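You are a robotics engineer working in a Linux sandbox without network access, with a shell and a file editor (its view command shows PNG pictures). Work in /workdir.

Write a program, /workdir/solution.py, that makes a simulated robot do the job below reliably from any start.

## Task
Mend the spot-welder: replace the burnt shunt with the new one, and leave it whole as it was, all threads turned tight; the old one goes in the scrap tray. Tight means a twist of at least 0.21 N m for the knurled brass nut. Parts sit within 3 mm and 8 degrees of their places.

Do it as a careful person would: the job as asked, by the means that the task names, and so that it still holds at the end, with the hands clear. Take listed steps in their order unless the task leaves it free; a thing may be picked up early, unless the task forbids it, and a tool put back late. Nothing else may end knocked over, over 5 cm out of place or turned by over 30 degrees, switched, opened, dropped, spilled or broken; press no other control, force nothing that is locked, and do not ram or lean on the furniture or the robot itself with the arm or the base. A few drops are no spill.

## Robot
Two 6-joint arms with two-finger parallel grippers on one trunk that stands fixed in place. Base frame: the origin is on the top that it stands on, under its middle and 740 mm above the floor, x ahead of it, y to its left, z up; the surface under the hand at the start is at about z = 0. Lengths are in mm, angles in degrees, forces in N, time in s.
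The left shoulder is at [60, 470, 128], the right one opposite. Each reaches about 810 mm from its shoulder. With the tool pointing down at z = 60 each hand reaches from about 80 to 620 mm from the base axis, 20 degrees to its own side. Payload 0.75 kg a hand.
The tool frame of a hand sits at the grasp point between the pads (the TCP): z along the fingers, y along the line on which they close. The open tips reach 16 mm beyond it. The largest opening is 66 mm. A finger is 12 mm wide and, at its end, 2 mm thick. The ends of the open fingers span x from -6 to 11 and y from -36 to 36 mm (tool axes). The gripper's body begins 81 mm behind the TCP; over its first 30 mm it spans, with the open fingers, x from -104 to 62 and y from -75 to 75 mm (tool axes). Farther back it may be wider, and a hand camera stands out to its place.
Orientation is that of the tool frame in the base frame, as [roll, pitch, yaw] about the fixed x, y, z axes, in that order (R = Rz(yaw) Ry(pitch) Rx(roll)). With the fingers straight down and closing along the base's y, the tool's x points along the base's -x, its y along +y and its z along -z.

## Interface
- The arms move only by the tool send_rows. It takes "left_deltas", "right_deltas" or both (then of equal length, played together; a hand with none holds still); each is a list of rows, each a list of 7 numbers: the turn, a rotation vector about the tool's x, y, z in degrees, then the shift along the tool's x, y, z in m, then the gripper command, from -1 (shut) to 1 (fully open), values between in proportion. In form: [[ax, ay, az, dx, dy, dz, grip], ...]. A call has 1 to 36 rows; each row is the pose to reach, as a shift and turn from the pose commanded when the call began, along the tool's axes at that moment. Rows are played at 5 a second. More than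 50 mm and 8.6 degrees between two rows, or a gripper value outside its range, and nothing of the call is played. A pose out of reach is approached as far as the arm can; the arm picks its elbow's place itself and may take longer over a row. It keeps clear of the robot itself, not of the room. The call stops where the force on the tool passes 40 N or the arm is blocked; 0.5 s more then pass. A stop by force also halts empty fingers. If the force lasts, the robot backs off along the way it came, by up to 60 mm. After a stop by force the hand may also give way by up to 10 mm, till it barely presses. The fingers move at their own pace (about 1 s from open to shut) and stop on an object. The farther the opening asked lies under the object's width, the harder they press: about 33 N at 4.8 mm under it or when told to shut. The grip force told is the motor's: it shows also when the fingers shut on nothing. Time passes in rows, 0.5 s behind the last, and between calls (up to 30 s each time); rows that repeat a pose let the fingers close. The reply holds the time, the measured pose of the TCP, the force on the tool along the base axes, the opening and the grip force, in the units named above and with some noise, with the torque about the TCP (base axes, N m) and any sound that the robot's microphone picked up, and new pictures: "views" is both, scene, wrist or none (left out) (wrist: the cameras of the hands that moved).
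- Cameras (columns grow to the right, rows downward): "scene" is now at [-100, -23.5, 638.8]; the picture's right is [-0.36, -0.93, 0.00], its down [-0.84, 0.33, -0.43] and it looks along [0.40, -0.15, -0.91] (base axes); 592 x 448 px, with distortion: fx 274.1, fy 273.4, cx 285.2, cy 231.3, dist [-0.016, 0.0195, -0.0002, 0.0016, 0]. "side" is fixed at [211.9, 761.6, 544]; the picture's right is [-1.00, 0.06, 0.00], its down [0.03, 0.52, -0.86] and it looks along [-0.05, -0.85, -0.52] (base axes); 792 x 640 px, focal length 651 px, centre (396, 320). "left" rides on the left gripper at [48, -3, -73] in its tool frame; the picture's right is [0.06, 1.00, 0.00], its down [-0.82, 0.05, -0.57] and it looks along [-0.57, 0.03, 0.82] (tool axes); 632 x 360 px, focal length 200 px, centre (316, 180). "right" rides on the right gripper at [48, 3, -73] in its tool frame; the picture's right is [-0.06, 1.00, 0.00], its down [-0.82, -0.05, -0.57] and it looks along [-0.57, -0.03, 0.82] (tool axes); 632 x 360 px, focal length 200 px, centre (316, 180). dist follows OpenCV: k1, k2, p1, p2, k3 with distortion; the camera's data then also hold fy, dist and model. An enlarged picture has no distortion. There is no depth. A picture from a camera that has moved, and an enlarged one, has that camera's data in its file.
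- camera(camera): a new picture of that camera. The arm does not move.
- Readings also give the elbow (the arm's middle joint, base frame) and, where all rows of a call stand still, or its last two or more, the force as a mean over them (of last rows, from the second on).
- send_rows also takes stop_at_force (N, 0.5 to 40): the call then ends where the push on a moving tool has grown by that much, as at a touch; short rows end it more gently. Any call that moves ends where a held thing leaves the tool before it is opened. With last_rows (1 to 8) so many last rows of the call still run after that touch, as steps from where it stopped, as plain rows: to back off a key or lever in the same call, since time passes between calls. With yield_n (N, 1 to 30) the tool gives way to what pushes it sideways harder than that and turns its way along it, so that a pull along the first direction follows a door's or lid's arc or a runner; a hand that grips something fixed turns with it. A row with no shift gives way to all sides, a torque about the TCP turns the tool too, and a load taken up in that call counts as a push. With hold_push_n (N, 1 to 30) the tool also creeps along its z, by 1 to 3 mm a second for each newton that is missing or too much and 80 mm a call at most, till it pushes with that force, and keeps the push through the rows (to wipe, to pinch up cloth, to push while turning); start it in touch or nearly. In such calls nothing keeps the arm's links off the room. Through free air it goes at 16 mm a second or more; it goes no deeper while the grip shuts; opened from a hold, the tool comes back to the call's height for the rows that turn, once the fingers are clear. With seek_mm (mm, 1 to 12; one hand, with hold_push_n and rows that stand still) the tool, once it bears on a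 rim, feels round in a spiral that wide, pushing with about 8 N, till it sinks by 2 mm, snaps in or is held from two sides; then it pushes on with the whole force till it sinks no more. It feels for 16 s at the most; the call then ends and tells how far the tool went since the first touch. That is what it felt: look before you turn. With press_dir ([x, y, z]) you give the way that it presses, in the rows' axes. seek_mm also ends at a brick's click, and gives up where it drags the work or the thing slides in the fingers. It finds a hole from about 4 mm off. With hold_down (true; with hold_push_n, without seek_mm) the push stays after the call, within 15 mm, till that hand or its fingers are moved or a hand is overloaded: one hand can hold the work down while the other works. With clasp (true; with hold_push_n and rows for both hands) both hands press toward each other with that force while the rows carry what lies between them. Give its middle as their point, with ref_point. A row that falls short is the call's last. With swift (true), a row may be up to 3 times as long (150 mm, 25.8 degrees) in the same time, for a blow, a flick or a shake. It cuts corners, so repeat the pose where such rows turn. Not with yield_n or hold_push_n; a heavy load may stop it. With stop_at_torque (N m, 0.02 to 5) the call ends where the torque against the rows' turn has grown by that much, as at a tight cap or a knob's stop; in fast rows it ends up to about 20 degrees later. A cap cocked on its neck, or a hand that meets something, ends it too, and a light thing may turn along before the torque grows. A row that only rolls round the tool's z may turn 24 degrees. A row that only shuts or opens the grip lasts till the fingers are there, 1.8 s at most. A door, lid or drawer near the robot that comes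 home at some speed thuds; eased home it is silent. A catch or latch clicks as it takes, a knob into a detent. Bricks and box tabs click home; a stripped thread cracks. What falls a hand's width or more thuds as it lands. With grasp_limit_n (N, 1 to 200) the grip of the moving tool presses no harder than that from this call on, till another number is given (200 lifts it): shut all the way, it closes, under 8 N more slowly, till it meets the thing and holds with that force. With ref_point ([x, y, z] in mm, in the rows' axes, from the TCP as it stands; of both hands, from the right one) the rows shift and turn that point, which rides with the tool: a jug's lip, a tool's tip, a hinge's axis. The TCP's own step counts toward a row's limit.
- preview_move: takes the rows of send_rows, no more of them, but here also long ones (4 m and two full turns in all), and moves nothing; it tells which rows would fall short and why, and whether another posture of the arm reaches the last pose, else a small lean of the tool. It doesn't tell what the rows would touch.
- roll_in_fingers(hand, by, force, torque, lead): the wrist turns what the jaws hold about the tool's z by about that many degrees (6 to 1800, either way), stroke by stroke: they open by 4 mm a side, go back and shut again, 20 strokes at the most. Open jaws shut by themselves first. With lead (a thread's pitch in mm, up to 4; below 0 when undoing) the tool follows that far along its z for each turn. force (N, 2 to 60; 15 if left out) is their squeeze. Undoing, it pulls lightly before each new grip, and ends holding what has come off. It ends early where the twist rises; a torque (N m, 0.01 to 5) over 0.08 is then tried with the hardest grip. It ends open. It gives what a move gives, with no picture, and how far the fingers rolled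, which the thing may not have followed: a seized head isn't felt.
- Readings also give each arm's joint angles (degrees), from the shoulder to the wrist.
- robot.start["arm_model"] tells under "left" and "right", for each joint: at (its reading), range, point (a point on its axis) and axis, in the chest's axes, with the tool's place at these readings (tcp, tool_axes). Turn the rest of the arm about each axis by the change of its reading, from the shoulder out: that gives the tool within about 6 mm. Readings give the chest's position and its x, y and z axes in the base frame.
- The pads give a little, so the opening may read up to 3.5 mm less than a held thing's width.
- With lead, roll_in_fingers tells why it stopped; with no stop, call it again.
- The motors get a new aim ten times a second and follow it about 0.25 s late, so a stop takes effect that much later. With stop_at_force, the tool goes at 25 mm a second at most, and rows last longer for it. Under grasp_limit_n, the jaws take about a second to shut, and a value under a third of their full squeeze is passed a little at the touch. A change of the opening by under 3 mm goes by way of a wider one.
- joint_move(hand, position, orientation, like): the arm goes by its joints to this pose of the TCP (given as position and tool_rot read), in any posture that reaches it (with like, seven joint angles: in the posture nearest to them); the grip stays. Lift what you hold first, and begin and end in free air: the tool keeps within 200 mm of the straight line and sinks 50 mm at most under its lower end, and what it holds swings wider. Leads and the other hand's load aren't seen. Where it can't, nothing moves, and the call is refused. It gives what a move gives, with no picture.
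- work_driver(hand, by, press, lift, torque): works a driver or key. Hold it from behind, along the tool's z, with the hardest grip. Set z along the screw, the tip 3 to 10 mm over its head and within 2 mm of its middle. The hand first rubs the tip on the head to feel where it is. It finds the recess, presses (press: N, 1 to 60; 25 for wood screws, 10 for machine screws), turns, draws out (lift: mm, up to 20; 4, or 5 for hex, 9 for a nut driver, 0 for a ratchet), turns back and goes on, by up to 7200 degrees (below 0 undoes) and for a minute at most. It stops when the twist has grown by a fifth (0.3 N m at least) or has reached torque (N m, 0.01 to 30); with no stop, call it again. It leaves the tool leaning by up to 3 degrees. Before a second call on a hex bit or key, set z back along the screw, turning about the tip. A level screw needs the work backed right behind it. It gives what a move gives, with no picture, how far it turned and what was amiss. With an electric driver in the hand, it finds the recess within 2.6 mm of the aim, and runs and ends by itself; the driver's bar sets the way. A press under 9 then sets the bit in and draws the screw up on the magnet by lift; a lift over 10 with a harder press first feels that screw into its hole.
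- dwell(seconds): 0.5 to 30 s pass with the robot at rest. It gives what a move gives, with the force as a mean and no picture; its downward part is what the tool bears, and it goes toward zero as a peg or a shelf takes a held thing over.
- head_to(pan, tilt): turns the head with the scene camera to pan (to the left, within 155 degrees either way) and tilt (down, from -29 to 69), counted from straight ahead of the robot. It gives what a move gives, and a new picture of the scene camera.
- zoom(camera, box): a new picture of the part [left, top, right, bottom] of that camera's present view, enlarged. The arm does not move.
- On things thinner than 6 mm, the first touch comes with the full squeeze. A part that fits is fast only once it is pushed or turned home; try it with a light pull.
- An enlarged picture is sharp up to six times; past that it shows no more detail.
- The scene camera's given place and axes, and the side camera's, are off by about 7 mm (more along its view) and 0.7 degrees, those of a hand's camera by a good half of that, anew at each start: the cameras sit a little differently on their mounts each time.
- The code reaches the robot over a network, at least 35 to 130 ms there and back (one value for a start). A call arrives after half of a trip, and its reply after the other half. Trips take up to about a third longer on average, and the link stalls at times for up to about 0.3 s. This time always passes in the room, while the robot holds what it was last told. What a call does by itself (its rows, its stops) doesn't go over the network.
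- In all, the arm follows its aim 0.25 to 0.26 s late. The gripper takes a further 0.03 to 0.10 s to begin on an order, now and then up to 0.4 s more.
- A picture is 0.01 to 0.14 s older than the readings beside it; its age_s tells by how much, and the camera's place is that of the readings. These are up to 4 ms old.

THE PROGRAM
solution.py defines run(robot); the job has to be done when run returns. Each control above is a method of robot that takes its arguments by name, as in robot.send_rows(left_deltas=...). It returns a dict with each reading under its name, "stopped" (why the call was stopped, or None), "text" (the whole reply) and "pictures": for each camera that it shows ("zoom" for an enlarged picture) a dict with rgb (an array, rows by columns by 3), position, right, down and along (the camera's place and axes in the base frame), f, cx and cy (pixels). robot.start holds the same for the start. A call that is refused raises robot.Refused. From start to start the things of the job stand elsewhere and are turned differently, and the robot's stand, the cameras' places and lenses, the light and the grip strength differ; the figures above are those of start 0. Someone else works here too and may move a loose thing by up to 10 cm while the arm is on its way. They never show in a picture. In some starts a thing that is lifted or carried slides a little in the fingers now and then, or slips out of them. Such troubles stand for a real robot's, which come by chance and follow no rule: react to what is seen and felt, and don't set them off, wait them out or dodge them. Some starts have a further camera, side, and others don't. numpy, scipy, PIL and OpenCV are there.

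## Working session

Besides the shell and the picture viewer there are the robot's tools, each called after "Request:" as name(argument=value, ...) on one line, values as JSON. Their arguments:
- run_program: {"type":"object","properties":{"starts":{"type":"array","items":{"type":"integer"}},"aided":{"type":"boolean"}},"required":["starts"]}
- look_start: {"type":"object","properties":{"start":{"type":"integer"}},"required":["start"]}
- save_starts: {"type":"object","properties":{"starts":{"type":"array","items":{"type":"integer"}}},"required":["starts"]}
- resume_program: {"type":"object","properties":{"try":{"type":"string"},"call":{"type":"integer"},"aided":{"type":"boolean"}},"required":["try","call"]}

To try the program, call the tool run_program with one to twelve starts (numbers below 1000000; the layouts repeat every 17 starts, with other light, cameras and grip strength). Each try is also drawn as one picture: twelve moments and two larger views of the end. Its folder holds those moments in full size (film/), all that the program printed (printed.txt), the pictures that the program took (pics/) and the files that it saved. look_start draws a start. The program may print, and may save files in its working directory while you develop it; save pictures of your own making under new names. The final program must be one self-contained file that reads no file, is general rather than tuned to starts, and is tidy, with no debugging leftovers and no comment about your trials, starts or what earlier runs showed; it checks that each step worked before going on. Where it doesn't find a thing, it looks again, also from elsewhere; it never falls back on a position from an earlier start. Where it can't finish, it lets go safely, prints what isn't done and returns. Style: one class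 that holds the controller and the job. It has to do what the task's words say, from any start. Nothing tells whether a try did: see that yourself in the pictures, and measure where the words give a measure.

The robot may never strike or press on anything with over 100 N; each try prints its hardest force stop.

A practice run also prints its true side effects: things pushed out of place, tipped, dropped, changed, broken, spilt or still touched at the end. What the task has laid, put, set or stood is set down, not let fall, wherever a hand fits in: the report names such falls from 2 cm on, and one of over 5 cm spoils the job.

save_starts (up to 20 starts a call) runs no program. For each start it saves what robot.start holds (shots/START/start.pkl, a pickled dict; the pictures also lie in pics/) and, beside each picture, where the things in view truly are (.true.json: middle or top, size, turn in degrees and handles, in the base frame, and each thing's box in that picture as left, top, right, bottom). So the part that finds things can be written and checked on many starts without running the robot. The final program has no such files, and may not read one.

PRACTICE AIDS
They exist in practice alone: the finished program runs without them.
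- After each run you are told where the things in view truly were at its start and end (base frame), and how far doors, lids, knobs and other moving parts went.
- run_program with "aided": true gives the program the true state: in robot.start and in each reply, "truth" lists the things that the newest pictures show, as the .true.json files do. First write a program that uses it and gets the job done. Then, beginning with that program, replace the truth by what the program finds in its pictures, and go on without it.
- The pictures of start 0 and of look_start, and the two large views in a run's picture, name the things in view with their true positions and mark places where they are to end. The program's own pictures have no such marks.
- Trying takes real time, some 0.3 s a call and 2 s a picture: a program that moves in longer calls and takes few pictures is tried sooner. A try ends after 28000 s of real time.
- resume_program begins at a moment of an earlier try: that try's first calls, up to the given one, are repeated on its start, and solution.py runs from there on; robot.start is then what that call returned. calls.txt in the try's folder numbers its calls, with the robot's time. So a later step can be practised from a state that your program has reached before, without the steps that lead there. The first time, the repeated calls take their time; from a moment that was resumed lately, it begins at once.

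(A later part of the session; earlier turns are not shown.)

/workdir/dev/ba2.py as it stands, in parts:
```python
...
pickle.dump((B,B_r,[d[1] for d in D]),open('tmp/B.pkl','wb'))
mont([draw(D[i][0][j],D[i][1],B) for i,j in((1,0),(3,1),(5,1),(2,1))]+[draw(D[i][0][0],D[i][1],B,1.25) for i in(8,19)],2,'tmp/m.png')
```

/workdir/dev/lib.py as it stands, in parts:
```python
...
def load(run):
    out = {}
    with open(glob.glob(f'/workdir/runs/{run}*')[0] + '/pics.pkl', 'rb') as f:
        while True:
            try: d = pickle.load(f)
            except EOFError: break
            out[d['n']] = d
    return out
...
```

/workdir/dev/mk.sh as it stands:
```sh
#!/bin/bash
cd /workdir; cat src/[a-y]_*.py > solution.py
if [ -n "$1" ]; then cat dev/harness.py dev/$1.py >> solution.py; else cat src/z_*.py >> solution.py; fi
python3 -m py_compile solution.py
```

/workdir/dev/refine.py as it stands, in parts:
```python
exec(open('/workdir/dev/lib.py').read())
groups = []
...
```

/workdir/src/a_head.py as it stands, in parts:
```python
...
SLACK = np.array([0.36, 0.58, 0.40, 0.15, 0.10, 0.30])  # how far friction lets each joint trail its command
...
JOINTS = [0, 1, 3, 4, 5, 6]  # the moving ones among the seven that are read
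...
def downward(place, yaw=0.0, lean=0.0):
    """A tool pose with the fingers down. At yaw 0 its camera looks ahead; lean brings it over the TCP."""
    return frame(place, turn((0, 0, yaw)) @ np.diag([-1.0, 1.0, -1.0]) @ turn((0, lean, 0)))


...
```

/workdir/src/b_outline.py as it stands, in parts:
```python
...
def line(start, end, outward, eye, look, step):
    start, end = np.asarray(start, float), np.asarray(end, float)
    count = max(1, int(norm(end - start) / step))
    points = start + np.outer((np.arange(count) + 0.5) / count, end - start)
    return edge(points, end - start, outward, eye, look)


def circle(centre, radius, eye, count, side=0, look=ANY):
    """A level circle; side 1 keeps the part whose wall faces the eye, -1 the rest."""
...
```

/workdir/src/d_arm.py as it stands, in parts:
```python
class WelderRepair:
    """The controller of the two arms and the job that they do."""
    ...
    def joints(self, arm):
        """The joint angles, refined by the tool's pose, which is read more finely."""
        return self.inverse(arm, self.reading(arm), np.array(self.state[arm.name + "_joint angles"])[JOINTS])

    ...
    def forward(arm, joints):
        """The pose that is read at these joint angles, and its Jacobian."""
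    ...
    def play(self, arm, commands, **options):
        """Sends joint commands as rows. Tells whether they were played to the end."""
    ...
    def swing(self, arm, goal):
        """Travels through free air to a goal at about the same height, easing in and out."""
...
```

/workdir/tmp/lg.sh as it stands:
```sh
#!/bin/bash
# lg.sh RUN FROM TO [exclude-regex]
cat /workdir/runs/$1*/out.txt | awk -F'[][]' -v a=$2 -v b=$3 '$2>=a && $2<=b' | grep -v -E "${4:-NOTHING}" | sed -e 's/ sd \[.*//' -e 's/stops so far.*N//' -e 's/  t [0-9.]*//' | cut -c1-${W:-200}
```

```bash
cd /workdir && W=130 tmp/lg.sh 012 463 603 "fit|swing|set_grip" | sed -e 's/ w .*//' | head -120
```

```text
[463] truth pressure collar [163.0, 104.0, 73.0] yaw -90.0 tilt 0 [68.0, 79.0]
[463] truth knurled brass nut [163.0, 105.0, 87.0] yaw -168.0 tilt 0 [79.0, 96.0]
[464] L urge<run [ -0.4 64.9 100.5] z [-0.1 -0.6] F [-0.7, 2.9, -0.8] Tz 0.23
[465] L urge<run [ -0.4 65. 100.5] z [-0.4 -0.6] F [-1.4, 0.7, 0.0] Tz 0.18
[466] L urge<run [ -0.4 65. 100.5] z [-0.4 -0.6] F [-1.3, 1.4, -0.4] Tz 0.43
[467] L urge<run [ -0.3 65. 100.5] z [-0.4 -0.7] F [-2.1, 0.6, -0.1] Tz 0.46
[468] L urge<run [ -0.3 65. 100.5] z [-0.4 -0.6] F [-1.5, 2.7, -0.4] Tz 0.49
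[469] L urge<run [ -0.3 65. 100.5] z [-0.4 -0.6] F [-0.7, -0.4, -0.3] Tz 0.51
[470] truth knurled brass nut [163.0, 105.0, 87.0] yaw -170.0 tilt 0 [79.0, 96.0]
[472] L glide<travel [ -0.6 66.2 146.7] z [-0.4 -0.3] F [0.5, -0.4, -3.5] Tz -0.06
[476] R glide<pick [ -91.2 -305.8 86. ] z [ 0.6 -0.2] F [0.7, 0.5, 3.1] Tz 0.09
[478] look True
[479] R glide<settle [ -95. -304.5 39.1] z [0.2 0. ] F [0.7, 0.8, 2.7] Tz 0.07
[480] look True
[481] R glide<settle [ -95.5 -304. 21.4] z [ 0.2 -0.3] F [0.1, 0.7, 1.8] Tz 0.05
[482] R glide<settle [ -93.9 -303.2 21.9] z [-0.4 0.5] F [-1.2, 4.9, -0.5] Tz -0.06
[483] R glide<settle [ -94.1 -304.7 20.1] z [ 0.1 -0.1] F [0.8, 0.0, 1.8] Tz 0.07
[484] R glide<settle [ -94.7 -305.5 21.1] z [-0. -0.1] F [-0.3, -0.7, -3.9] Tz -0.08
[485] R glide<settle [ -94.7 -304.9 20.2] z [-0.1 -0.4] F [-0.7, -5.2, -0.7] Tz 0.01
[486] close True
[487] R glide<pick [ -95. -306. 35.] z [-0.2 -0.4] F [-0.7, -0.4, -4.3] Tz -0.04
[490] truth pressure collar [69.0, -267.0, 21.0] yaw -90.0 tilt 0 [15.0, 26.0]
[491] R glide<travel [ -94.2 -307.2 149.4] z [-0.2 -0.6] F [0.1, -0.7, -4.3] Tz 0.06
[495] R glide<settle [ 1.6 -64.6 117.9] z [-0.4 -0.8] F [0.8, 0.7, 1.5] Tz -0.03
[496] R glide<settle [ 1.7 -65.5 112. ] z [-0.4 -0.6] F [2.7, 8.6, 0.2] Tz -0.02
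[497] R glide<settle [ 0.6 -66. 117.7] z [ 0.1 -0.2] F [0.0, -0.4, -4.1] Tz -0.01
[498] R glide<settle [ 1.4 -65.8 118.9] z [-0. 0.] F [-0.3, -0.5, -4.5] Tz 0.0
[499] R glide<settle [ 1. -65.5 121.3] z [-0.1 -0.1] F [-0.4, -2.0, -3.2] Tz -0.02
[503] R glide<settle [ 0.4 -63.5 117.4] z [-0. 0.4] F [1.4, 1.0, 1.8] Tz -0.01
[504] R glide<settle [ -0.3 -65.5 112.7] z [-0.3 -0.3] F [-0.1, -1.9, 0.9] Tz -0.05
[505] R glide<settle [ 0.4 -65.5 112.1] z [-0.1 -0.3] F [-0.8, 0.1, -4.0] Tz -0.09
[506] R glide<settle [ 0.9 -65.4 114. ] z [ 0.1 -0.1] F [-0.1, -0.1, -3.3] Tz 0.09
[507] R glide<settle [ 0.4 -64.4 114.5] z [0.1 0.2] F [0.4, 2.9, -2.8] Tz 0.01
[508] R glide<settle [ 0.9 -65.3 114.8] z [-0.1 -0.1] F [-1.3, -1.9, -2.6] Tz -0.01
[509] R glide<slip_on [ 0.8 -64.5 109. ] z [-0.1 0.3] F [1.7, 1.4, 1.5] Tz 0.03
[510] R glide<settle [ 1.1 -66.6 116.9] z [-0.1 -0.4] F [0.5, 0.4, -4.7] Tz -0.02
[511] R glide<settle [ -0.1 -64.7 120.4] z [ 0. -0.1] F [0.5, 0.1, -4.6] Tz -0.04
[515] R glide<settle [ 1.5 -64.4 116.9] z [0.1 0.3] F [0.5, 3.0, 2.6] Tz -0.02
[516] R glide<settle [ 1.4 -65.3 114.2] z [-0. 0.1] F [0.9, 2.0, 1.9] Tz -0.06
[517] R glide<settle [ -1.9 -65.2 113. ] z [ 0. -0.2] F [-1.1, -7.3, -1.8] Tz 0.01
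[518] R glide<settle [ 1.3 -64.9 115.1] z [ 0.1 -0.1] F [-2.8, -8.0, -1.4] Tz -0.08
[519] R glide<settle [ 1.6 -64.8 113.3] z [0.1 0.1] F [2.3, 7.4, 0.9] Tz -0.08
[520] R glide<settle [ 0.8 -66.2 113.4] z [-0.1 -0.4] F [-0.5, -2.8, -3.9] Tz -0.04
[521] R glide<settle [ 0.4 -64. 114.4] z [-0. 0.2] F [0.9, 2.9, -1.6] Tz -0.04
[522] R glide<settle [ 0.2 -64.9 114.2] z [-0. 0.] F [1.9, 7.2, 0.4] Tz -0.04
[523] R glide<slip_on [ 0.2 -64.4 108.7] z [0.1 0.1] F [1.2, 1.0, 1.9] Tz -0.01
[523] slip_on True
[525] truth pressure collar [163.0, -24.0, 95.0] yaw -90.0 tilt 1 [89.0, 100.0]
[526] R glide<slide [ 1.1 -64.8 102.3] z [0.1 0.1] F [-0.5, 1.3, 1.8] Tz -0.05
[527] R glide<slide [ 0.8 -65.3 95. ] z [0. 0.1] F [0.5, 1.1, 1.2] Tz 0.05
[528] R glide<slide [ 0.7 -64.5 88.2] z [-0. 0.] F [-0.2, 0.1, 1.7] Tz 0.05
[529] R glide<slide [ 0.9 -64.5 87.5] z [0. 0.] F [1.3, 3.8, 10.0] Tz 0.04
[530] R glide<slide [ 0.9 -64.5 87.5] z [0. 0.1] F [2.7, 3.5, 9.1] Tz 0.05
[531] R glide<slide [ 0.9 -64.5 87.5] z [0. 0.2] F [1.7, 2.3, 11.3] Tz 0.06
[532] R glide<slide [ 0.9 -64.6 87.5] z [0.1 0.3] F [0.3, 0.0, 10.0] Tz -0.03
[533] R glide<slide [ 0.8 -64.5 87.5] z [0. 0.2] F [-0.2, -3.5, 8.2] Tz -0.04
[534] R glide<slide [ 0.9 -64.6 87.5] z [0.1 0.2] F [-0.6, -3.4, 9.6] Tz -0.02
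[535] R glide<slide [ 0.9 -64.5 87.5] z [0.1 0.2] F [-0.2, -3.6, 9.7] Tz 0.05
[536] R glide<slide [ 0.9 -64.5 87.5] z [0.2 0.2] F [-0.7, -3.5, 12.3] Tz 0.17
[537] R glide<slide [ 0.9 -64.5 87.5] z [0.2 0.2] F [0.0, -5.0, 14.0] Tz 0.02
[537] slide False
[540] truth pressure collar [163.0, -24.0, 74.0] yaw -90.0 tilt 0 [68.0, 79.0]
[541] R glide<travel [ 0.7 -67.5 137.1] z [-0.5 -1.9] F [-0.5, -0.3, -3.2] Tz -0.01
[544] R glide<pick [ -92.9 -239. 87.6] z [0.3 0.4] F [0.9, 0.9, 2.2] Tz 0.12
[546] look True
[547] R glide<settle [ -95.1 -238.5 39.8] z [0.1 0.1] F [0.9, 0.9, 1.9] Tz 0.08
[548] R glide<settle [ -95.9 -239.6 38.7] z [ 0.1 -0.4] F [0.8, -5.0, -0.8] Tz 0.07
[549] look True
[550] R glide<settle [ -97.7 -237.1 23. ] z [0.1 0.2] F [0.7, 1.5, 1.5] Tz 0.1
[551] R glide<settle [ -97.9 -238.2 21.1] z [0.1 0.1] F [-0.8, 0.8, 2.5] Tz 0.04
[552] R glide<settle [ -97.5 -239.5 22.3] z [ 0. -0.1] F [-0.6, 0.1, -2.9] Tz -0.04
[553] R glide<settle [ -96.9 -238.5 21.6] z [0. 0.1] F [-1.1, -4.6, 0.1] Tz 0.04
[554] close True
[555] R glide<pick [ -97. -240.3 36.2] z [-0.1 0. ] F [-1.8, -0.9, -4.1] Tz -0.02
[558] truth knurled brass nut [68.0, -200.0, 23.0] yaw 130.0 tilt 0 [15.0, 32.0]
[559] R glide<travel [ -97. -240.9 149.1] z [-0.1 0.1] F [0.9, 0.2, -4.3] Tz 0.04
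[563] R glide<settle [ -2.1 -63.6 122.8] z [-0.3 -0.4] F [-0.5, 1.2, 2.2] Tz 0.0
[564] R glide<settle [ -1.5 -65.6 118.8] z [-0.3 -0.7] F [2.2, 7.5, -0.5] Tz 0.05
[565] R glide<settle [ -1.2 -65.6 120.9] z [-0.2 -0.4] F [0.1, 0.3, -5.3] Tz -0.03
[566] R glide<settle [ -2.1 -65.1 123.7] z [-0.1 -0.2] F [0.8, -0.2, -4.8] Tz -0.01
[570] R glide<settle [ -1.7 -64.2 117.7] z [0.2 0.4] F [0.4, 3.5, 0.6] Tz 0.04
[571] R glide<settle [ -1.8 -65.7 117.3] z [0. 0.] F [-1.7, -6.6, -1.4] Tz 0.01
[572] R glide<settle [ -1.5 -65.6 117.7] z [0. 0.] F [-2.2, -9.3, -1.8] Tz -0.01
[573] R glide<settle [ -1.9 -65. 118.7] z [-0.2 -0.5] F [-2.0, -7.2, -1.3] Tz 0.02
[574] R glide<slip_on [ -1.8 -62.7 114.3] z [-0. 0.4] F [0.4, 4.0, 5.6] Tz 0.08
[575] R glide<settle [ -2.4 -65.3 119.6] z [-0.2 -0.4] F [0.8, 0.6, -4.2] Tz -0.03
[576] R glide<settle [ -2.2 -64.4 124.6] z [-0. 0.3] F [1.3, 1.2, -3.3] Tz 0.0
[580] R glide<settle [ -2.4 -63.5 121.4] z [-0.1 0.3] F [0.1, 0.7, 1.3] Tz -0.02
[581] R glide<settle [ -1.5 -65.7 117. ] z [-0.2 0.1] F [-0.1, 0.9, 1.2] Tz 0.05
[582] R glide<settle [ -1.8 -66.2 115.4] z [-0.1 -0.4] F [-2.4, -8.8, -2.8] Tz -0.01
[583] R glide<settle [ -2.5 -64.9 116. ] z [ 0. -0.2] F [-0.4, -1.0, -4.7] Tz 0.03
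[584] R glide<settle [ -1. -63.8 118.9] z [-0.1 0.1] F [-0.4, -1.2, -4.4] Tz -0.02
[585] R glide<settle [ -1.1 -63.7 119.2] z [-0. 0.2] F [1.8, 8.5, -0.1] Tz 0.0
[586] R glide<settle [ -3.1 -64.7 116.5] z [-0.1 0. ] F [3.2, 7.0, -0.7] Tz -0.03
[587] R glide<settle [ -1.8 -65.3 116.7] z [-0.2 -0.1] F [-0.4, 2.4, -3.4] Tz -0.02
[588] R glide<settle [ -1.8 -65.4 117. ] z [-0.2 -0.1] F [0.0, -1.3, -3.2] Tz -0.02
[589] R glide<slip_on [ -2.2 -64.1 114.3] z [0.2 0.3] F [1.2, 4.1, 10.4] Tz 0.0
[590] R glide<settle [ -1.9 -65.5 121.5] z [-0.1 -0.3] F [-0.9, 0.3, -3.8] Tz 0.01
[591] R glide<settle [ -1.7 -64.6 124.6] z [-0.1 -0.1] F [-1.0, -0.1, -3.2] Tz -0.02
[595] R glide<settle [ -1.4 -63.5 119.3] z [0.1 0.5] F [-0.1, 2.0, 2.5] Tz 0.07
[596] R glide<settle [ 0.5 -64.8 117.5] z [-0. 0.3] F [-0.1, -0.5, 2.1] Tz -0.03
[597] R glide<settle [ -0.8 -67.2 115.6] z [-0.2 -0.6] F [-1.4, -6.5, -0.9] Tz 0.02
[598] R glide<settle [ -2.2 -63.8 118.1] z [-0.2 -0.2] F [-1.0, -7.4, -2.7] Tz -0.11
[599] R glide<settle [ -0.8 -63.4 117.7] z [-0.1 0.1] F [0.9, 7.5, -0.6] Tz -0.08
[600] R glide<settle [ -0.9 -64.9 116.2] z [-0.2 -0.1] F [1.4, 8.3, -0.7] Tz -0.08
[601] R glide<settle [ -0.6 -65.4 116.8] z [-0.2 -0.1] F [0.7, 3.2, -4.0] Tz -0.03
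[602] R glide<settle [ -0.4 -64.6 118.3] z [-0. 0.2] F [-0.3, -0.8, -3.5] Tz -0.08
[603] R glide<slip_on [ -1.2 -64.9 111.4] z [-0.2 0. ] F [0.2, -1.7, 0.9] Tz 0.03
[603] slip_on True
```

```bash
cd /workdir && cat > dev/exp6.py <<'EOF'
def run(robot):
    d = WelderRepair(robot); rng = np.random.default_rng(1); out = []
    for a in (d.left, d.right): d.swing(a, downward((280, a.side * 500, 240)))
    for a in (d.left, d.right):
        d.swing(a, downward((215, a.side * 50, 175)))
        base = a.command.copy()
        def rec(kind, n):
            s = d.state; out.append(dict(arm=a.name, kind=kind, n=n, cmd=a.command.copy(), q=d.joints(a), J=d.forward(a, d.joints(a))[1], F=s[a.name + '_ft_force'], T=s[a.name + '_torque'], M=s.get(a.name + '_mean force'), raw=np.array(s[a.name + '_joint angles'])[JOINTS]))
        rec('start', 0)
        for k in range(110):
            c = base + rng.uniform(-1, 1, 6) * (SLACK + 0.7); n = int(rng.choice([1, 2, 5])); c0 = a.command
            d.play(a, [c0 + (c - c0) * (i + 1) / n for i in range(n)]); rec('move', n)
            if k % 2: d.play(a, [c] * 4); rec('rest', 4)
        d.swing(a, downward((280, a.side * 500, 240)))
    pickle.dump(out, open('fr.pkl', 'wb'))
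EOF
dev/mk.sh exp6
```

```text
(no output)
```

Request:
run_program(starts=[4,0,3], aided=true)

```text
start 4: the program ran to its end; ended at 440 s after 336 calls; force stops 0; side effects: none; picture: runs/013_start4/film.png
truly, at the start (base frame, mm): new shunt middle [318.0, 439.0, 26.0], turned 50.0 degrees; pressure collar middle [163.0, 105.0, 74.0], turned -90.0 degrees; pressure collar middle [163.0, -25.0, 74.0], turned -90.0 degrees; knurled brass nut middle [163.0, 105.0, 88.0], turned -90.0 degrees; knurled brass nut middle [163.0, -25.0, 88.0], turned -90.0 degrees; burnt shunt middle [163.0, 40.0, 88.0], turned -90.0 degrees; scrap tray top [203.0, -315.0, 4.0], turned -90.0 degrees; mug middle [488.0, -430.0, 48.0], turned 50.0 degrees; dust mask middle [488.0, 510.0, 32.0], turned -70.0 degrees; scrap tray middle [203.0, -315.0, 15.0], turned -90.0 degrees; leaflet middle [470.0, -4.0, 133.0], turned -83.0 degrees
truly, at the end (base frame, mm): new shunt middle [318.0, 439.0, 26.0], turned 50.0 degrees; pressure collar middle [163.0, 105.0, 74.0], turned -90.0 degrees; pressure collar middle [163.0, -25.0, 74.0], turned -90.0 degrees; knurled brass nut middle [163.0, 105.0, 88.0], turned -90.0 degrees; knurled brass nut middle [163.0, -25.0, 88.0], turned -90.0 degrees; burnt shunt middle [163.0, 40.0, 88.0], turned -90.0 degrees; scrap tray top [203.0, -315.0, 4.0], turned -90.0 degrees; mug middle [488.0, -430.0, 48.0], turned 50.0 degrees; dust mask middle [488.0, 510.0, 32.0], turned -70.0 degrees; scrap tray middle [203.0, -315.0, 15.0], turned -90.0 degrees

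start 0: the program ran to its end; ended at 422 s after 336 calls; force stops 0; side effects: none; picture: runs/013_start0/film.png
truly, at the start (base frame, mm): new shunt middle [88.0, 121.0, 26.0], turned -96.0 degrees; pressure collar middle [263.0, 105.0, 74.0], turned -90.0 degrees; pressure collar middle [263.0, -25.0, 74.0], turned -90.0 degrees; knurled brass nut middle [263.0, 105.0, 88.0], turned -90.0 degrees; knurled brass nut middle [263.0, -25.0, 88.0], turned -90.0 degrees; burnt shunt middle [263.0, 40.0, 88.0], turned -90.0 degrees; scrap tray top [303.0, -315.0, 4.0], turned -90.0 degrees; scrap tray middle [303.0, -315.0, 15.0], turned -90.0 degrees; leaflet middle [578.0, -45.0, 133.0], turned -103.0 degrees; mug middle [588.0, -430.0, 48.0], turned 50.0 degrees
truly, at the end (base frame, mm): new shunt middle [88.0, 121.0, 26.0], turned -96.0 degrees; pressure collar middle [263.0, 105.0, 74.0], turned -90.0 degrees; pressure collar middle [263.0, -25.0, 74.0], turned -90.0 degrees; knurled brass nut middle [263.0, 105.0, 88.0], turned -90.0 degrees; knurled brass nut middle [263.0, -25.0, 88.0], turned -90.0 degrees; burnt shunt middle [263.0, 40.0, 88.0], turned -90.0 degrees; scrap tray top [303.0, -315.0, 4.0], turned -90.0 degrees; scrap tray middle [303.0, -315.0, 15.0], turned -90.0 degrees; mug middle [588.0, -430.0, 48.0], turned 50.0 degrees; dust mask middle [588.0, 510.0, 32.0], turned -70.0 degrees

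start 3: the program ran to its end; ended at 436 s after 336 calls; force stops 0; side effects: none; picture: runs/013_start3/film.png
truly, at the start (base frame, mm): new shunt middle [379.0, 278.0, 26.0], turned 20.0 degrees; pressure collar middle [263.0, 5.0, 74.0], turned -90.0 degrees; pressure collar middle [263.0, -125.0, 74.0], turned -90.0 degrees; knurled brass nut middle [263.0, 5.0, 88.0], turned -90.0 degrees; knurled brass nut middle [263.0, -125.0, 88.0], turned -90.0 degrees; burnt shunt middle [263.0, -60.0, 88.0], turned -90.0 degrees; scrap tray top [303.0, -415.0, 4.0], turned -90.0 degrees; leaflet middle [557.0, -189.0, 133.0], turned -91.0 degrees; scrap tray middle [303.0, -415.0, 15.0], turned -90.0 degrees
truly, at the end (base frame, mm): new shunt middle [379.0, 278.0, 26.0], turned 20.0 degrees; pressure collar middle [263.0, 5.0, 74.0], turned -90.0 degrees; pressure collar middle [263.0, -125.0, 74.0], turned -90.0 degrees; knurled brass nut middle [263.0, 5.0, 88.0], turned -90.0 degrees; knurled brass nut middle [263.0, -125.0, 88.0], turned -90.0 degrees; burnt shunt middle [263.0, -60.0, 88.0], turned -90.0 degrees; scrap tray top [303.0, -415.0, 4.0], turned -90.0 degrees; scrap tray middle [303.0, -415.0, 15.0], turned -90.0 degrees; mug middle [588.0, -530.0, 48.0], turned 50.0 degrees; dust mask middle [588.0, 410.0, 32.0], turned -70.0 degrees; leaflet middle [557.0, -189.0, 133.0], turned -91.0 degrees
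```

```bash
cd /workdir && python3 -c "import matplotlib; print(matplotlib.__version__)"; cat > tmp/a.py <<'EOF'
exec(open('/workdir/dev/lib.py').read())
def scat(x, y, c, xl, yl, t):
    im = np.full((270, 310, 3), 255, np.uint8); cv2.line(im, (155, 0), (155, 270), (200,) * 3); cv2.line(im, (0, 135), (310, 135), (200,) * 3); cv2.rectangle(im, (0, 0), (309, 269), 0)
    for a, b, k in zip(x, y, c): cv2.circle(im, (int(155 + 150 * a / xl), int(135 - 130 * b / yl)), 2, {1: (0, 0, 255), 2: (0, 150, 0), 5: (255, 0, 0)}[k], -1)
    cv2.putText(im, t, (4, 14), 0, .45, 0); return im
rows = []
for s in (4, 0, 3):
    R = pickle.load(open(f'runs/013_start{s}/fr.pkl', 'rb'))
    for arm in ('left', 'right'):
        r = [x for x in R if x['arm'] == arm]; q = np.array([x['q'] for x in r]); c = np.array([x['cmd'] for x in r]); dq = np.diff(q, axis=0); lag = (c - q)[1:]
        mv = np.array([x['kind'] == 'move' for x in r[1:]]); n = np.array([x['n'] for x in r[1:]])
        tau = np.array([np.degrees(x['J'][3:]).T @ x['F'] / 1000 + x['J'][:3].T @ x['T'] for x in r[1:]])
        prev = np.sign(dq[np.where(~mv)[0] - 1])
        print(s, arm, q[0], 'creep', (dq[~mv] * prev).mean(0).round(3), dq[~mv].std(0).round(3))
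        print('   tau->lag', [(np.polyfit(tau[:, j], lag[:, j], 1)[0].round(2).item(), np.std(lag[:, j] - np.polyval(np.polyfit(tau[:, j], lag[:, j], 1), tau[:, j])).round(3).item()) for j in range(6)])
        rows.append(np.hstack([scat(dq[mv, j], lag[mv, j], n[mv], 1.8, 1.0, f'{s} {arm} j{j+1}') for j in range(6)]))
cv2.imwrite('tmp/m.png', np.vstack(rows))
EOF
python3 tmp/a.py
```

```text
4 left [69.56 17.77 76.73 -0.68 85.99 69.47] creep [0.02 0.01 0.05 0.02 0.03 0.  ] [0.04 0.06 0.09 0.08 0.11 0.07]
   tau->lag [(-0.55, 0.248), (-0.26, 0.469), (-0.21, 0.226), (-0.34, 0.19), (-0.05, 0.183), (-3.31, 0.194)]
4 right [69.56 17.92 77.14 -0.88 86.   69.6 ] creep [0.02 0.02 0.03 0.03 0.01 0.  ] [0.04 0.06 0.08 0.06 0.1  0.04]
   tau->lag [(-0.43, 0.211), (-0.38, 0.436), (-0.25, 0.249), (-0.35, 0.159), (-0.02, 0.195), (-3.77, 0.171)]
0 left [69.44 17.25 76.75 -0.05 85.99 69.69] creep [ 0.02  0.    0.04  0.03 -0.    0.02] [0.04 0.04 0.09 0.07 0.11 0.07]
   tau->lag [(-0.68, 0.231), (-0.24, 0.499), (-0.21, 0.236), (-0.21, 0.158), (-0.03, 0.201), (-2.86, 0.175)]
0 right [69.45 17.58 76.56 -0.04 86.4  69.21] creep [0.02 0.   0.04 0.02 0.04 0.01] [0.04 0.05 0.09 0.07 0.11 0.08]
   tau->lag [(-0.42, 0.213), (-0.38, 0.441), (-0.24, 0.201), (-0.24, 0.149), (0.01, 0.186), (-3.61, 0.175)]
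3 left [69.65 17.24 76.93 -0.03 86.02 69.4 ] creep [0.02 0.01 0.03 0.03 0.04 0.03] [0.04 0.04 0.09 0.07 0.11 0.06]
   tau->lag [(-0.37, 0.2), (-0.2, 0.471), (-0.21, 0.27), (-0.26, 0.153), (-0.08, 0.196), (-3.23, 0.179)]
3 right [69.4  17.38 76.82 -0.16 86.07 69.46] creep [ 0.01  0.02  0.05  0.02  0.   -0.  ] [0.03 0.07 0.09 0.06 0.09 0.05]
   tau->lag [(-0.46, 0.231), (-0.31, 0.446), (-0.22, 0.298), (-0.29, 0.179), (-0.02, 0.2), (-2.89, 0.175)]Traceback (most recent call last):
  File "<string>", line 1, in <module>
    import matplotlib; print(matplotlib.__version__)
    ^^^^^^^^^^^^^^^^^
ModuleNotFoundError: No module named 'matplotlib'
```

View /workdir/tmp/m.png

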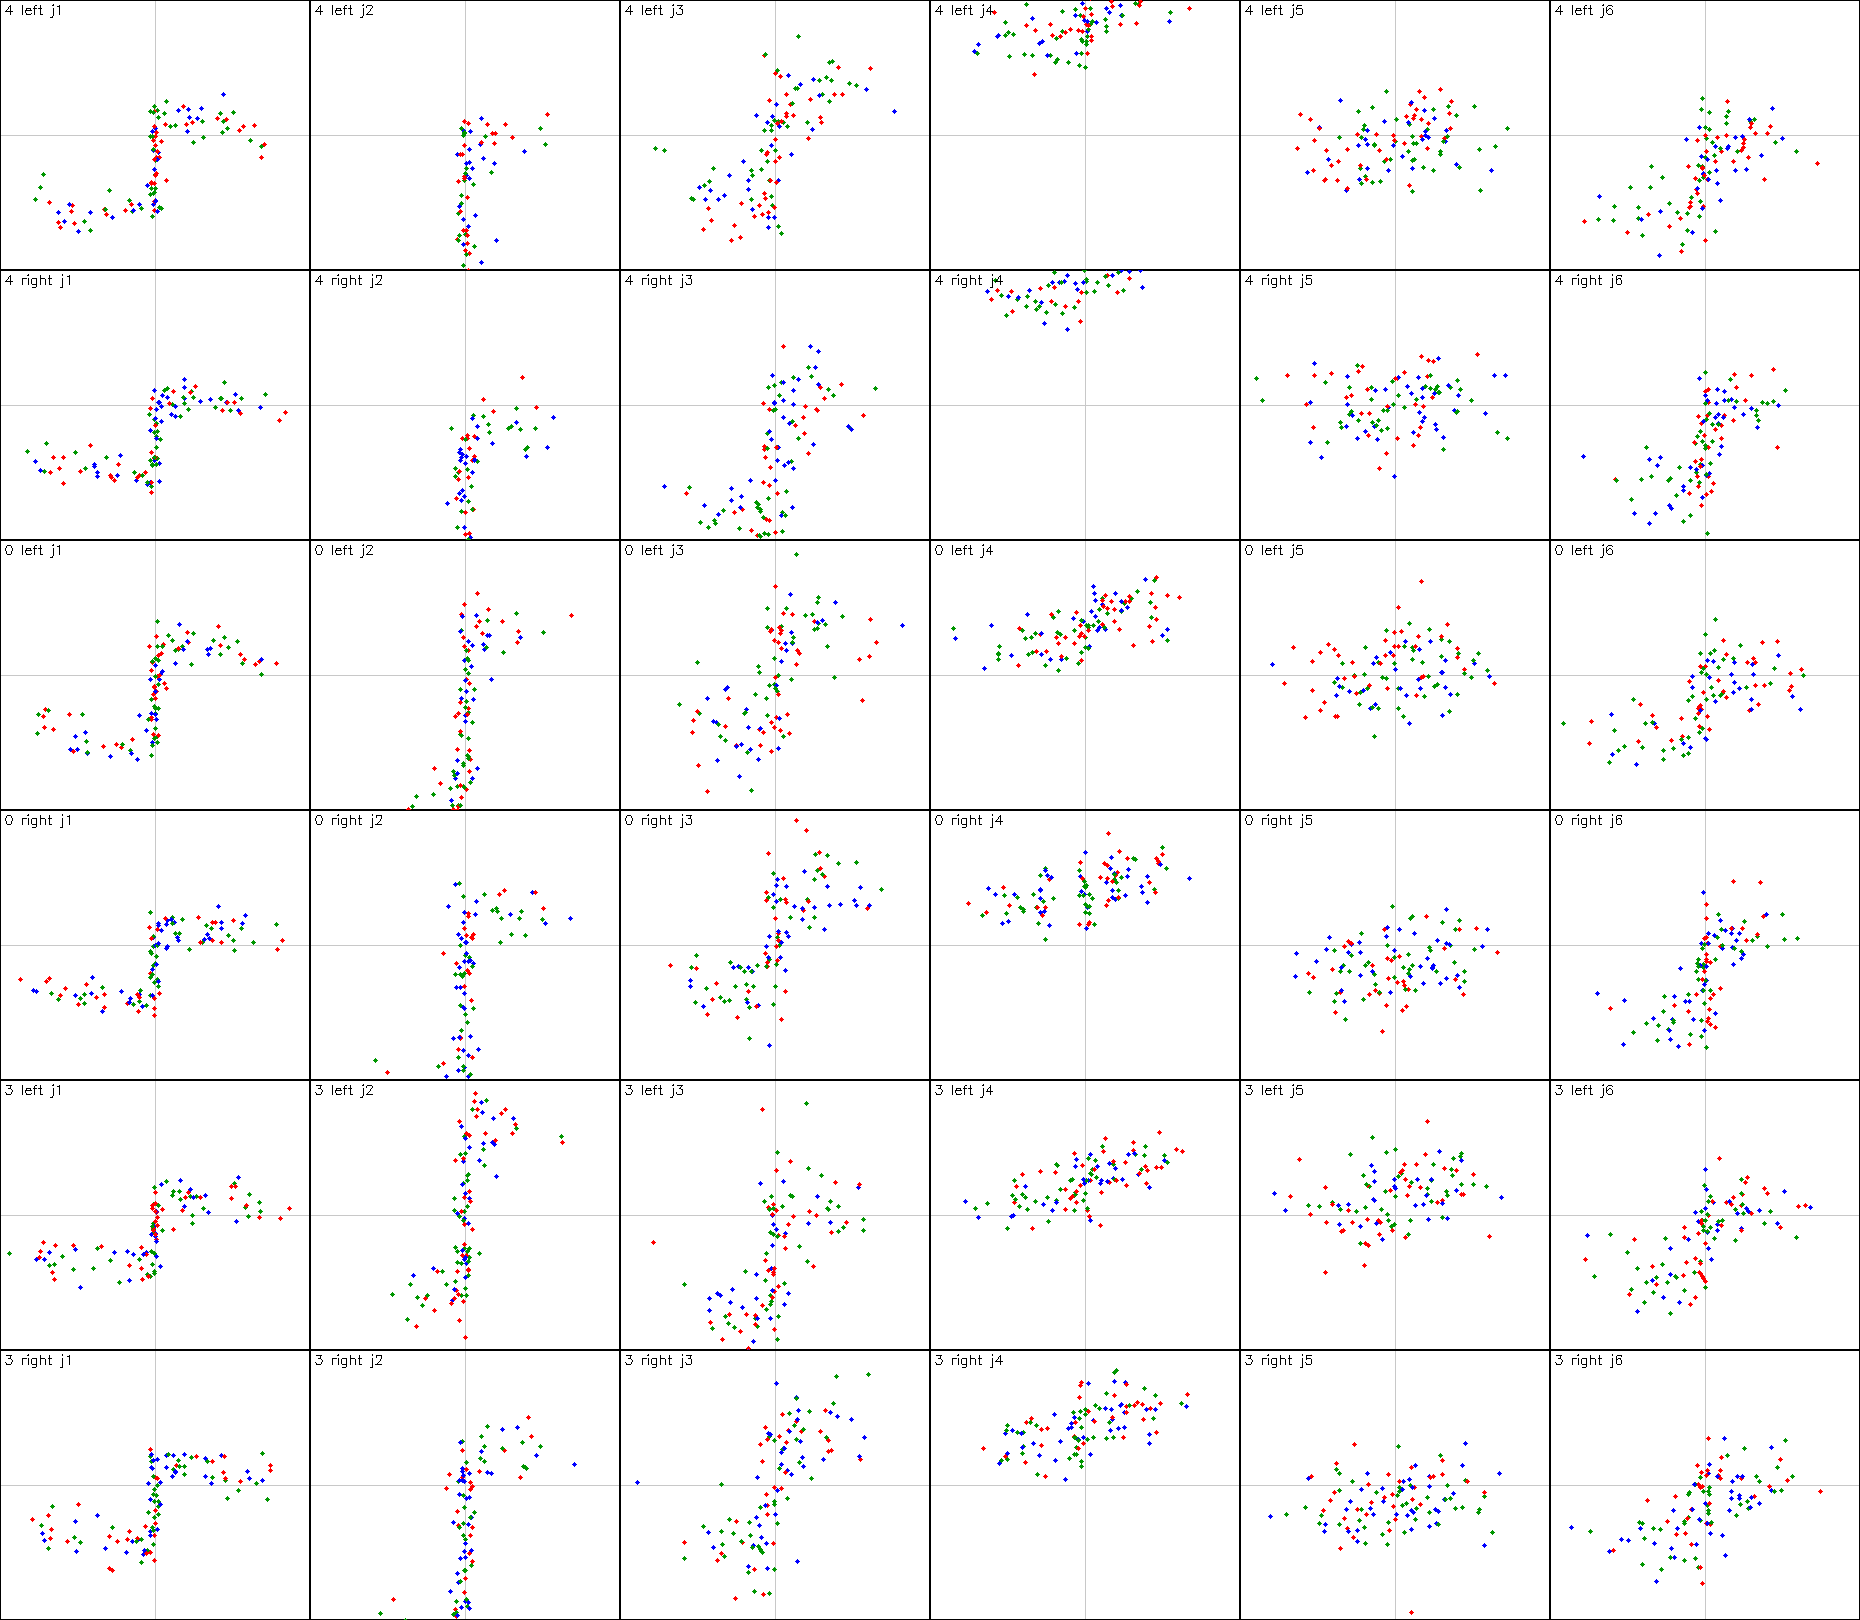

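```bash
cd /workdir && cat > tmp/a.py <<'EOF'
exec(open('/workdir/dev/lib.py').read())
np.set_printoptions(precision=3)
for s in (4, 0):
    R = pickle.load(open(f'runs/013_start{s}/fr.pkl', 'rb'))
    for arm in ('left', 'right'):
        r = [x for x in R if x['arm'] == arm]; q = np.array([x['q'] for x in r]); raw = np.array([x['raw'] for x in r]); J = r[0]['J']
        mv = np.array([x['kind'] == 'move' for x in r[1:]])
        print(s, arm, 'raw-q', (raw - q).mean(0), (raw - q).std(0), 'rest raw', np.diff(raw, axis=0)[~mv].std(0), 'rest pose', (np.diff(q, axis=0)[~mv] @ J.T).std(0))
print(J)
for x in r[:24]: print(x['kind'], x['n'], x['cmd'], x['raw'], x['q'] - x['raw'])
EOF
python3 tmp/a.py
```

```text
4 left raw-q [-0.01   0.041 -0.034 -0.004 -0.005 -0.009] [0.037 0.04  0.054 0.039 0.051 0.043] rest raw [0.06  0.055 0.091 0.076 0.099 0.067] rest pose [0.127 0.079 0.058 0.245 0.404 0.448]
4 right raw-q [-0.014 -0.005  0.03  -0.001 -0.034 -0.021] [0.034 0.039 0.059 0.042 0.055 0.045] rest raw [0.05  0.063 0.086 0.069 0.095 0.043] rest pose [0.123 0.076 0.04  0.274 0.369 0.582]
0 left raw-q [-0.01  -0.03   0.06  -0.002 -0.038 -0.008] [0.036 0.046 0.059 0.04  0.052 0.042] rest raw [0.055 0.051 0.081 0.05  0.098 0.059] rest pose [0.115 0.085 0.071 0.26  0.381 0.368]
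0 right raw-q [ 0.005  0.009 -0.001 -0.001 -0.023  0.006] [0.037 0.046 0.054 0.042 0.053 0.042] rest raw [0.03  0.047 0.075 0.063 0.092 0.071] rest pose [0.104 0.091 0.077 0.337 0.346 0.451]
[[ 0.    -0.936 -0.936  0.35  -0.936 -0.003]
 [ 0.     0.351  0.351  0.934  0.351 -0.009]
 [ 1.     0.     0.    -0.072 -0.001 -1.   ]
 [-7.268  0.286 -1.356 -3.259 -1.223 -0.001]
 [ 2.728  0.763 -3.618  1.221 -3.264 -0.001]
 [ 0.    -7.763 -5.19  -0.004  0.031  0.   ]]
start 0 [69.728 17.792 76.16   0.042 86.076 69.679] [69.4 17.6 76.5  0.  86.4 69.2] [ 0.053 -0.023  0.059 -0.042 -0.005  0.009]
move 5 [69.489 16.942 75.225  0.673 86.666 69.601] [69.5 17.7 75.6  0.3 86.8 69.7] [-0.065  0.043 -0.056  0.023  0.045 -0.029]
move 5 [70.497 17.512 76.626  0.475 85.401 68.956] [70.2 17.7 76.2  0.3 85.6 69.6] [ 0.001 -0.018 -0.027  0.045  0.045 -0.07 ]
rest 4 [70.497 17.512 76.626  0.475 85.401 68.956] [70.2 17.7 76.2  0.3 85.6 69.6] [ 0.008 -0.042  0.047  0.045 -0.005 -0.062]
move 2 [70.259 18.318 75.467  0.597 86.558 69.345] [70.2 18.  76.   0.3 86.3 69.6] [-0.008  0.039 -0.056  0.047  0.072 -0.078]
move 2 [68.903 17.652 75.301  0.115 86.275 69.843] [69.4 18.1 75.6 -0.3 86.3 69.7] [-0.049  0.039  0.001  0.025 -0.023  0.024]
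rest 4 [68.903 17.652 75.301  0.115 86.275 69.843] [69.4 18.1 75.6 -0.3 86.3 69.7] [-0.056  0.063 -0.073  0.025  0.028  0.016]
move 2 [68.82  18.103 76.714 -0.567 86.228 70.318] [69.2 18.1 76.  -0.8 86.3 70.3] [-0.033  0.009  0.015 -0.055  0.026 -0.016]
move 1 [70.605 19.    76.625  0.674 85.711 70.009] [70.6 18.6 76.4  0.1 85.6 70.3] [ 0.039 -0.02  -0.043 -0.071  0.122  0.09 ]
rest 4 [70.605 19.    76.625  0.674 85.711 70.009] [70.6 18.6 76.4  0.1 85.6 70.3] [ 0.063 -0.026  0.043 -0.072  0.042  0.014]
move 2 [70.632 16.626 76.865 -0.406 86.558 69.964] [70.6 17.7 76.5 -0.5 86.6 70.2] [ 0.046 -0.     0.013  0.049 -0.006  0.032]
move 5 [69.519 17.664 77.093 -0.687 85.526 70.625] [69.9 17.7 76.7 -0.9 85.6 70.3] [-0.01   0.104 -0.055 -0.043  0.05  -0.081]
rest 4 [69.519 17.664 77.093 -0.687 85.526 70.625] [69.9 17.7 76.8 -0.9 85.6 70.3] [-0.019  0.07  -0.066 -0.043 -0.003  0.011]
move 1 [70.605 16.888 77.201 -0.357 86.704 70.489] [70.6 17.7 76.9 -0.9 86.5 70.5] [-0.032 -0.005 -0.027 -0.093  0.079 -0.001]
move 1 [68.689 17.349 77.108  0.537 85.895 70.395] [68.9 17.8 76.8 -0.1 86.2 70.5] [ 0.057 -0.028 -0.033 -0.031  0.075  0.02 ]
rest 4 [68.689 17.349 77.108  0.537 85.895 70.395] [68.9 17.7 76.8  0.  86.2 70.5] [ 0.009  0.077 -0.04  -0.035  0.111  0.065]
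move 5 [69.32  17.401 75.479  0.823 86.562 69.604] [69.2 17.7 75.8  0.4 86.8 70.2] [-0.051  0.072 -0.05   0.045  0.062 -0.024]
move 1 [70.716 17.528 75.523 -0.086 86.427 70.221] [70.7 17.7 75.8 -0.5 86.6 70.2] [-0.017 -0.027  0.079 -0.031 -0.012 -0.03 ]
rest 4 [70.716 17.528 75.523 -0.086 86.427 70.221] [70.7 17.7 75.8 -0.5 86.6 70.2] [-0.021  0.017 -0.024 -0.031  0.047 -0.034]
move 5 [68.899 18.933 76.544 -0.702 86.616 70.623] [69.2 18.5 76.3 -1.  86.5 70.5] [ 0.06   0.03  -0.044 -0.061  0.049 -0.001]
move 5 [68.689 17.723 76.356  0.701 86.081 68.834] [69.1 18.6 76.3  0.2 86.2 69.3] [-0.027 -0.027  0.034 -0.009 -0.06  -0.091]
rest 4 [68.689 17.723 76.356  0.701 86.081 68.834] [69.1 18.6 76.3  0.3 86.2 69.2] [-0.069 -0.005 -0.037 -0.016  0.025 -0.04 ]
move 2 [70.647 18.948 76.129 -0.718 86.618 70.163] [70.5 18.5 76.3 -0.9 86.4 70.1] [-0.012  0.077 -0.022 -0.041  0.013  0.018]
move 5 [68.684 17.627 75.684 -0.625 86.452 69.362] [69.  18.6 75.8 -0.9 86.8 69.8] [ 0.033 -0.03   0.046 -0.014 -0.048 -0.045]
```

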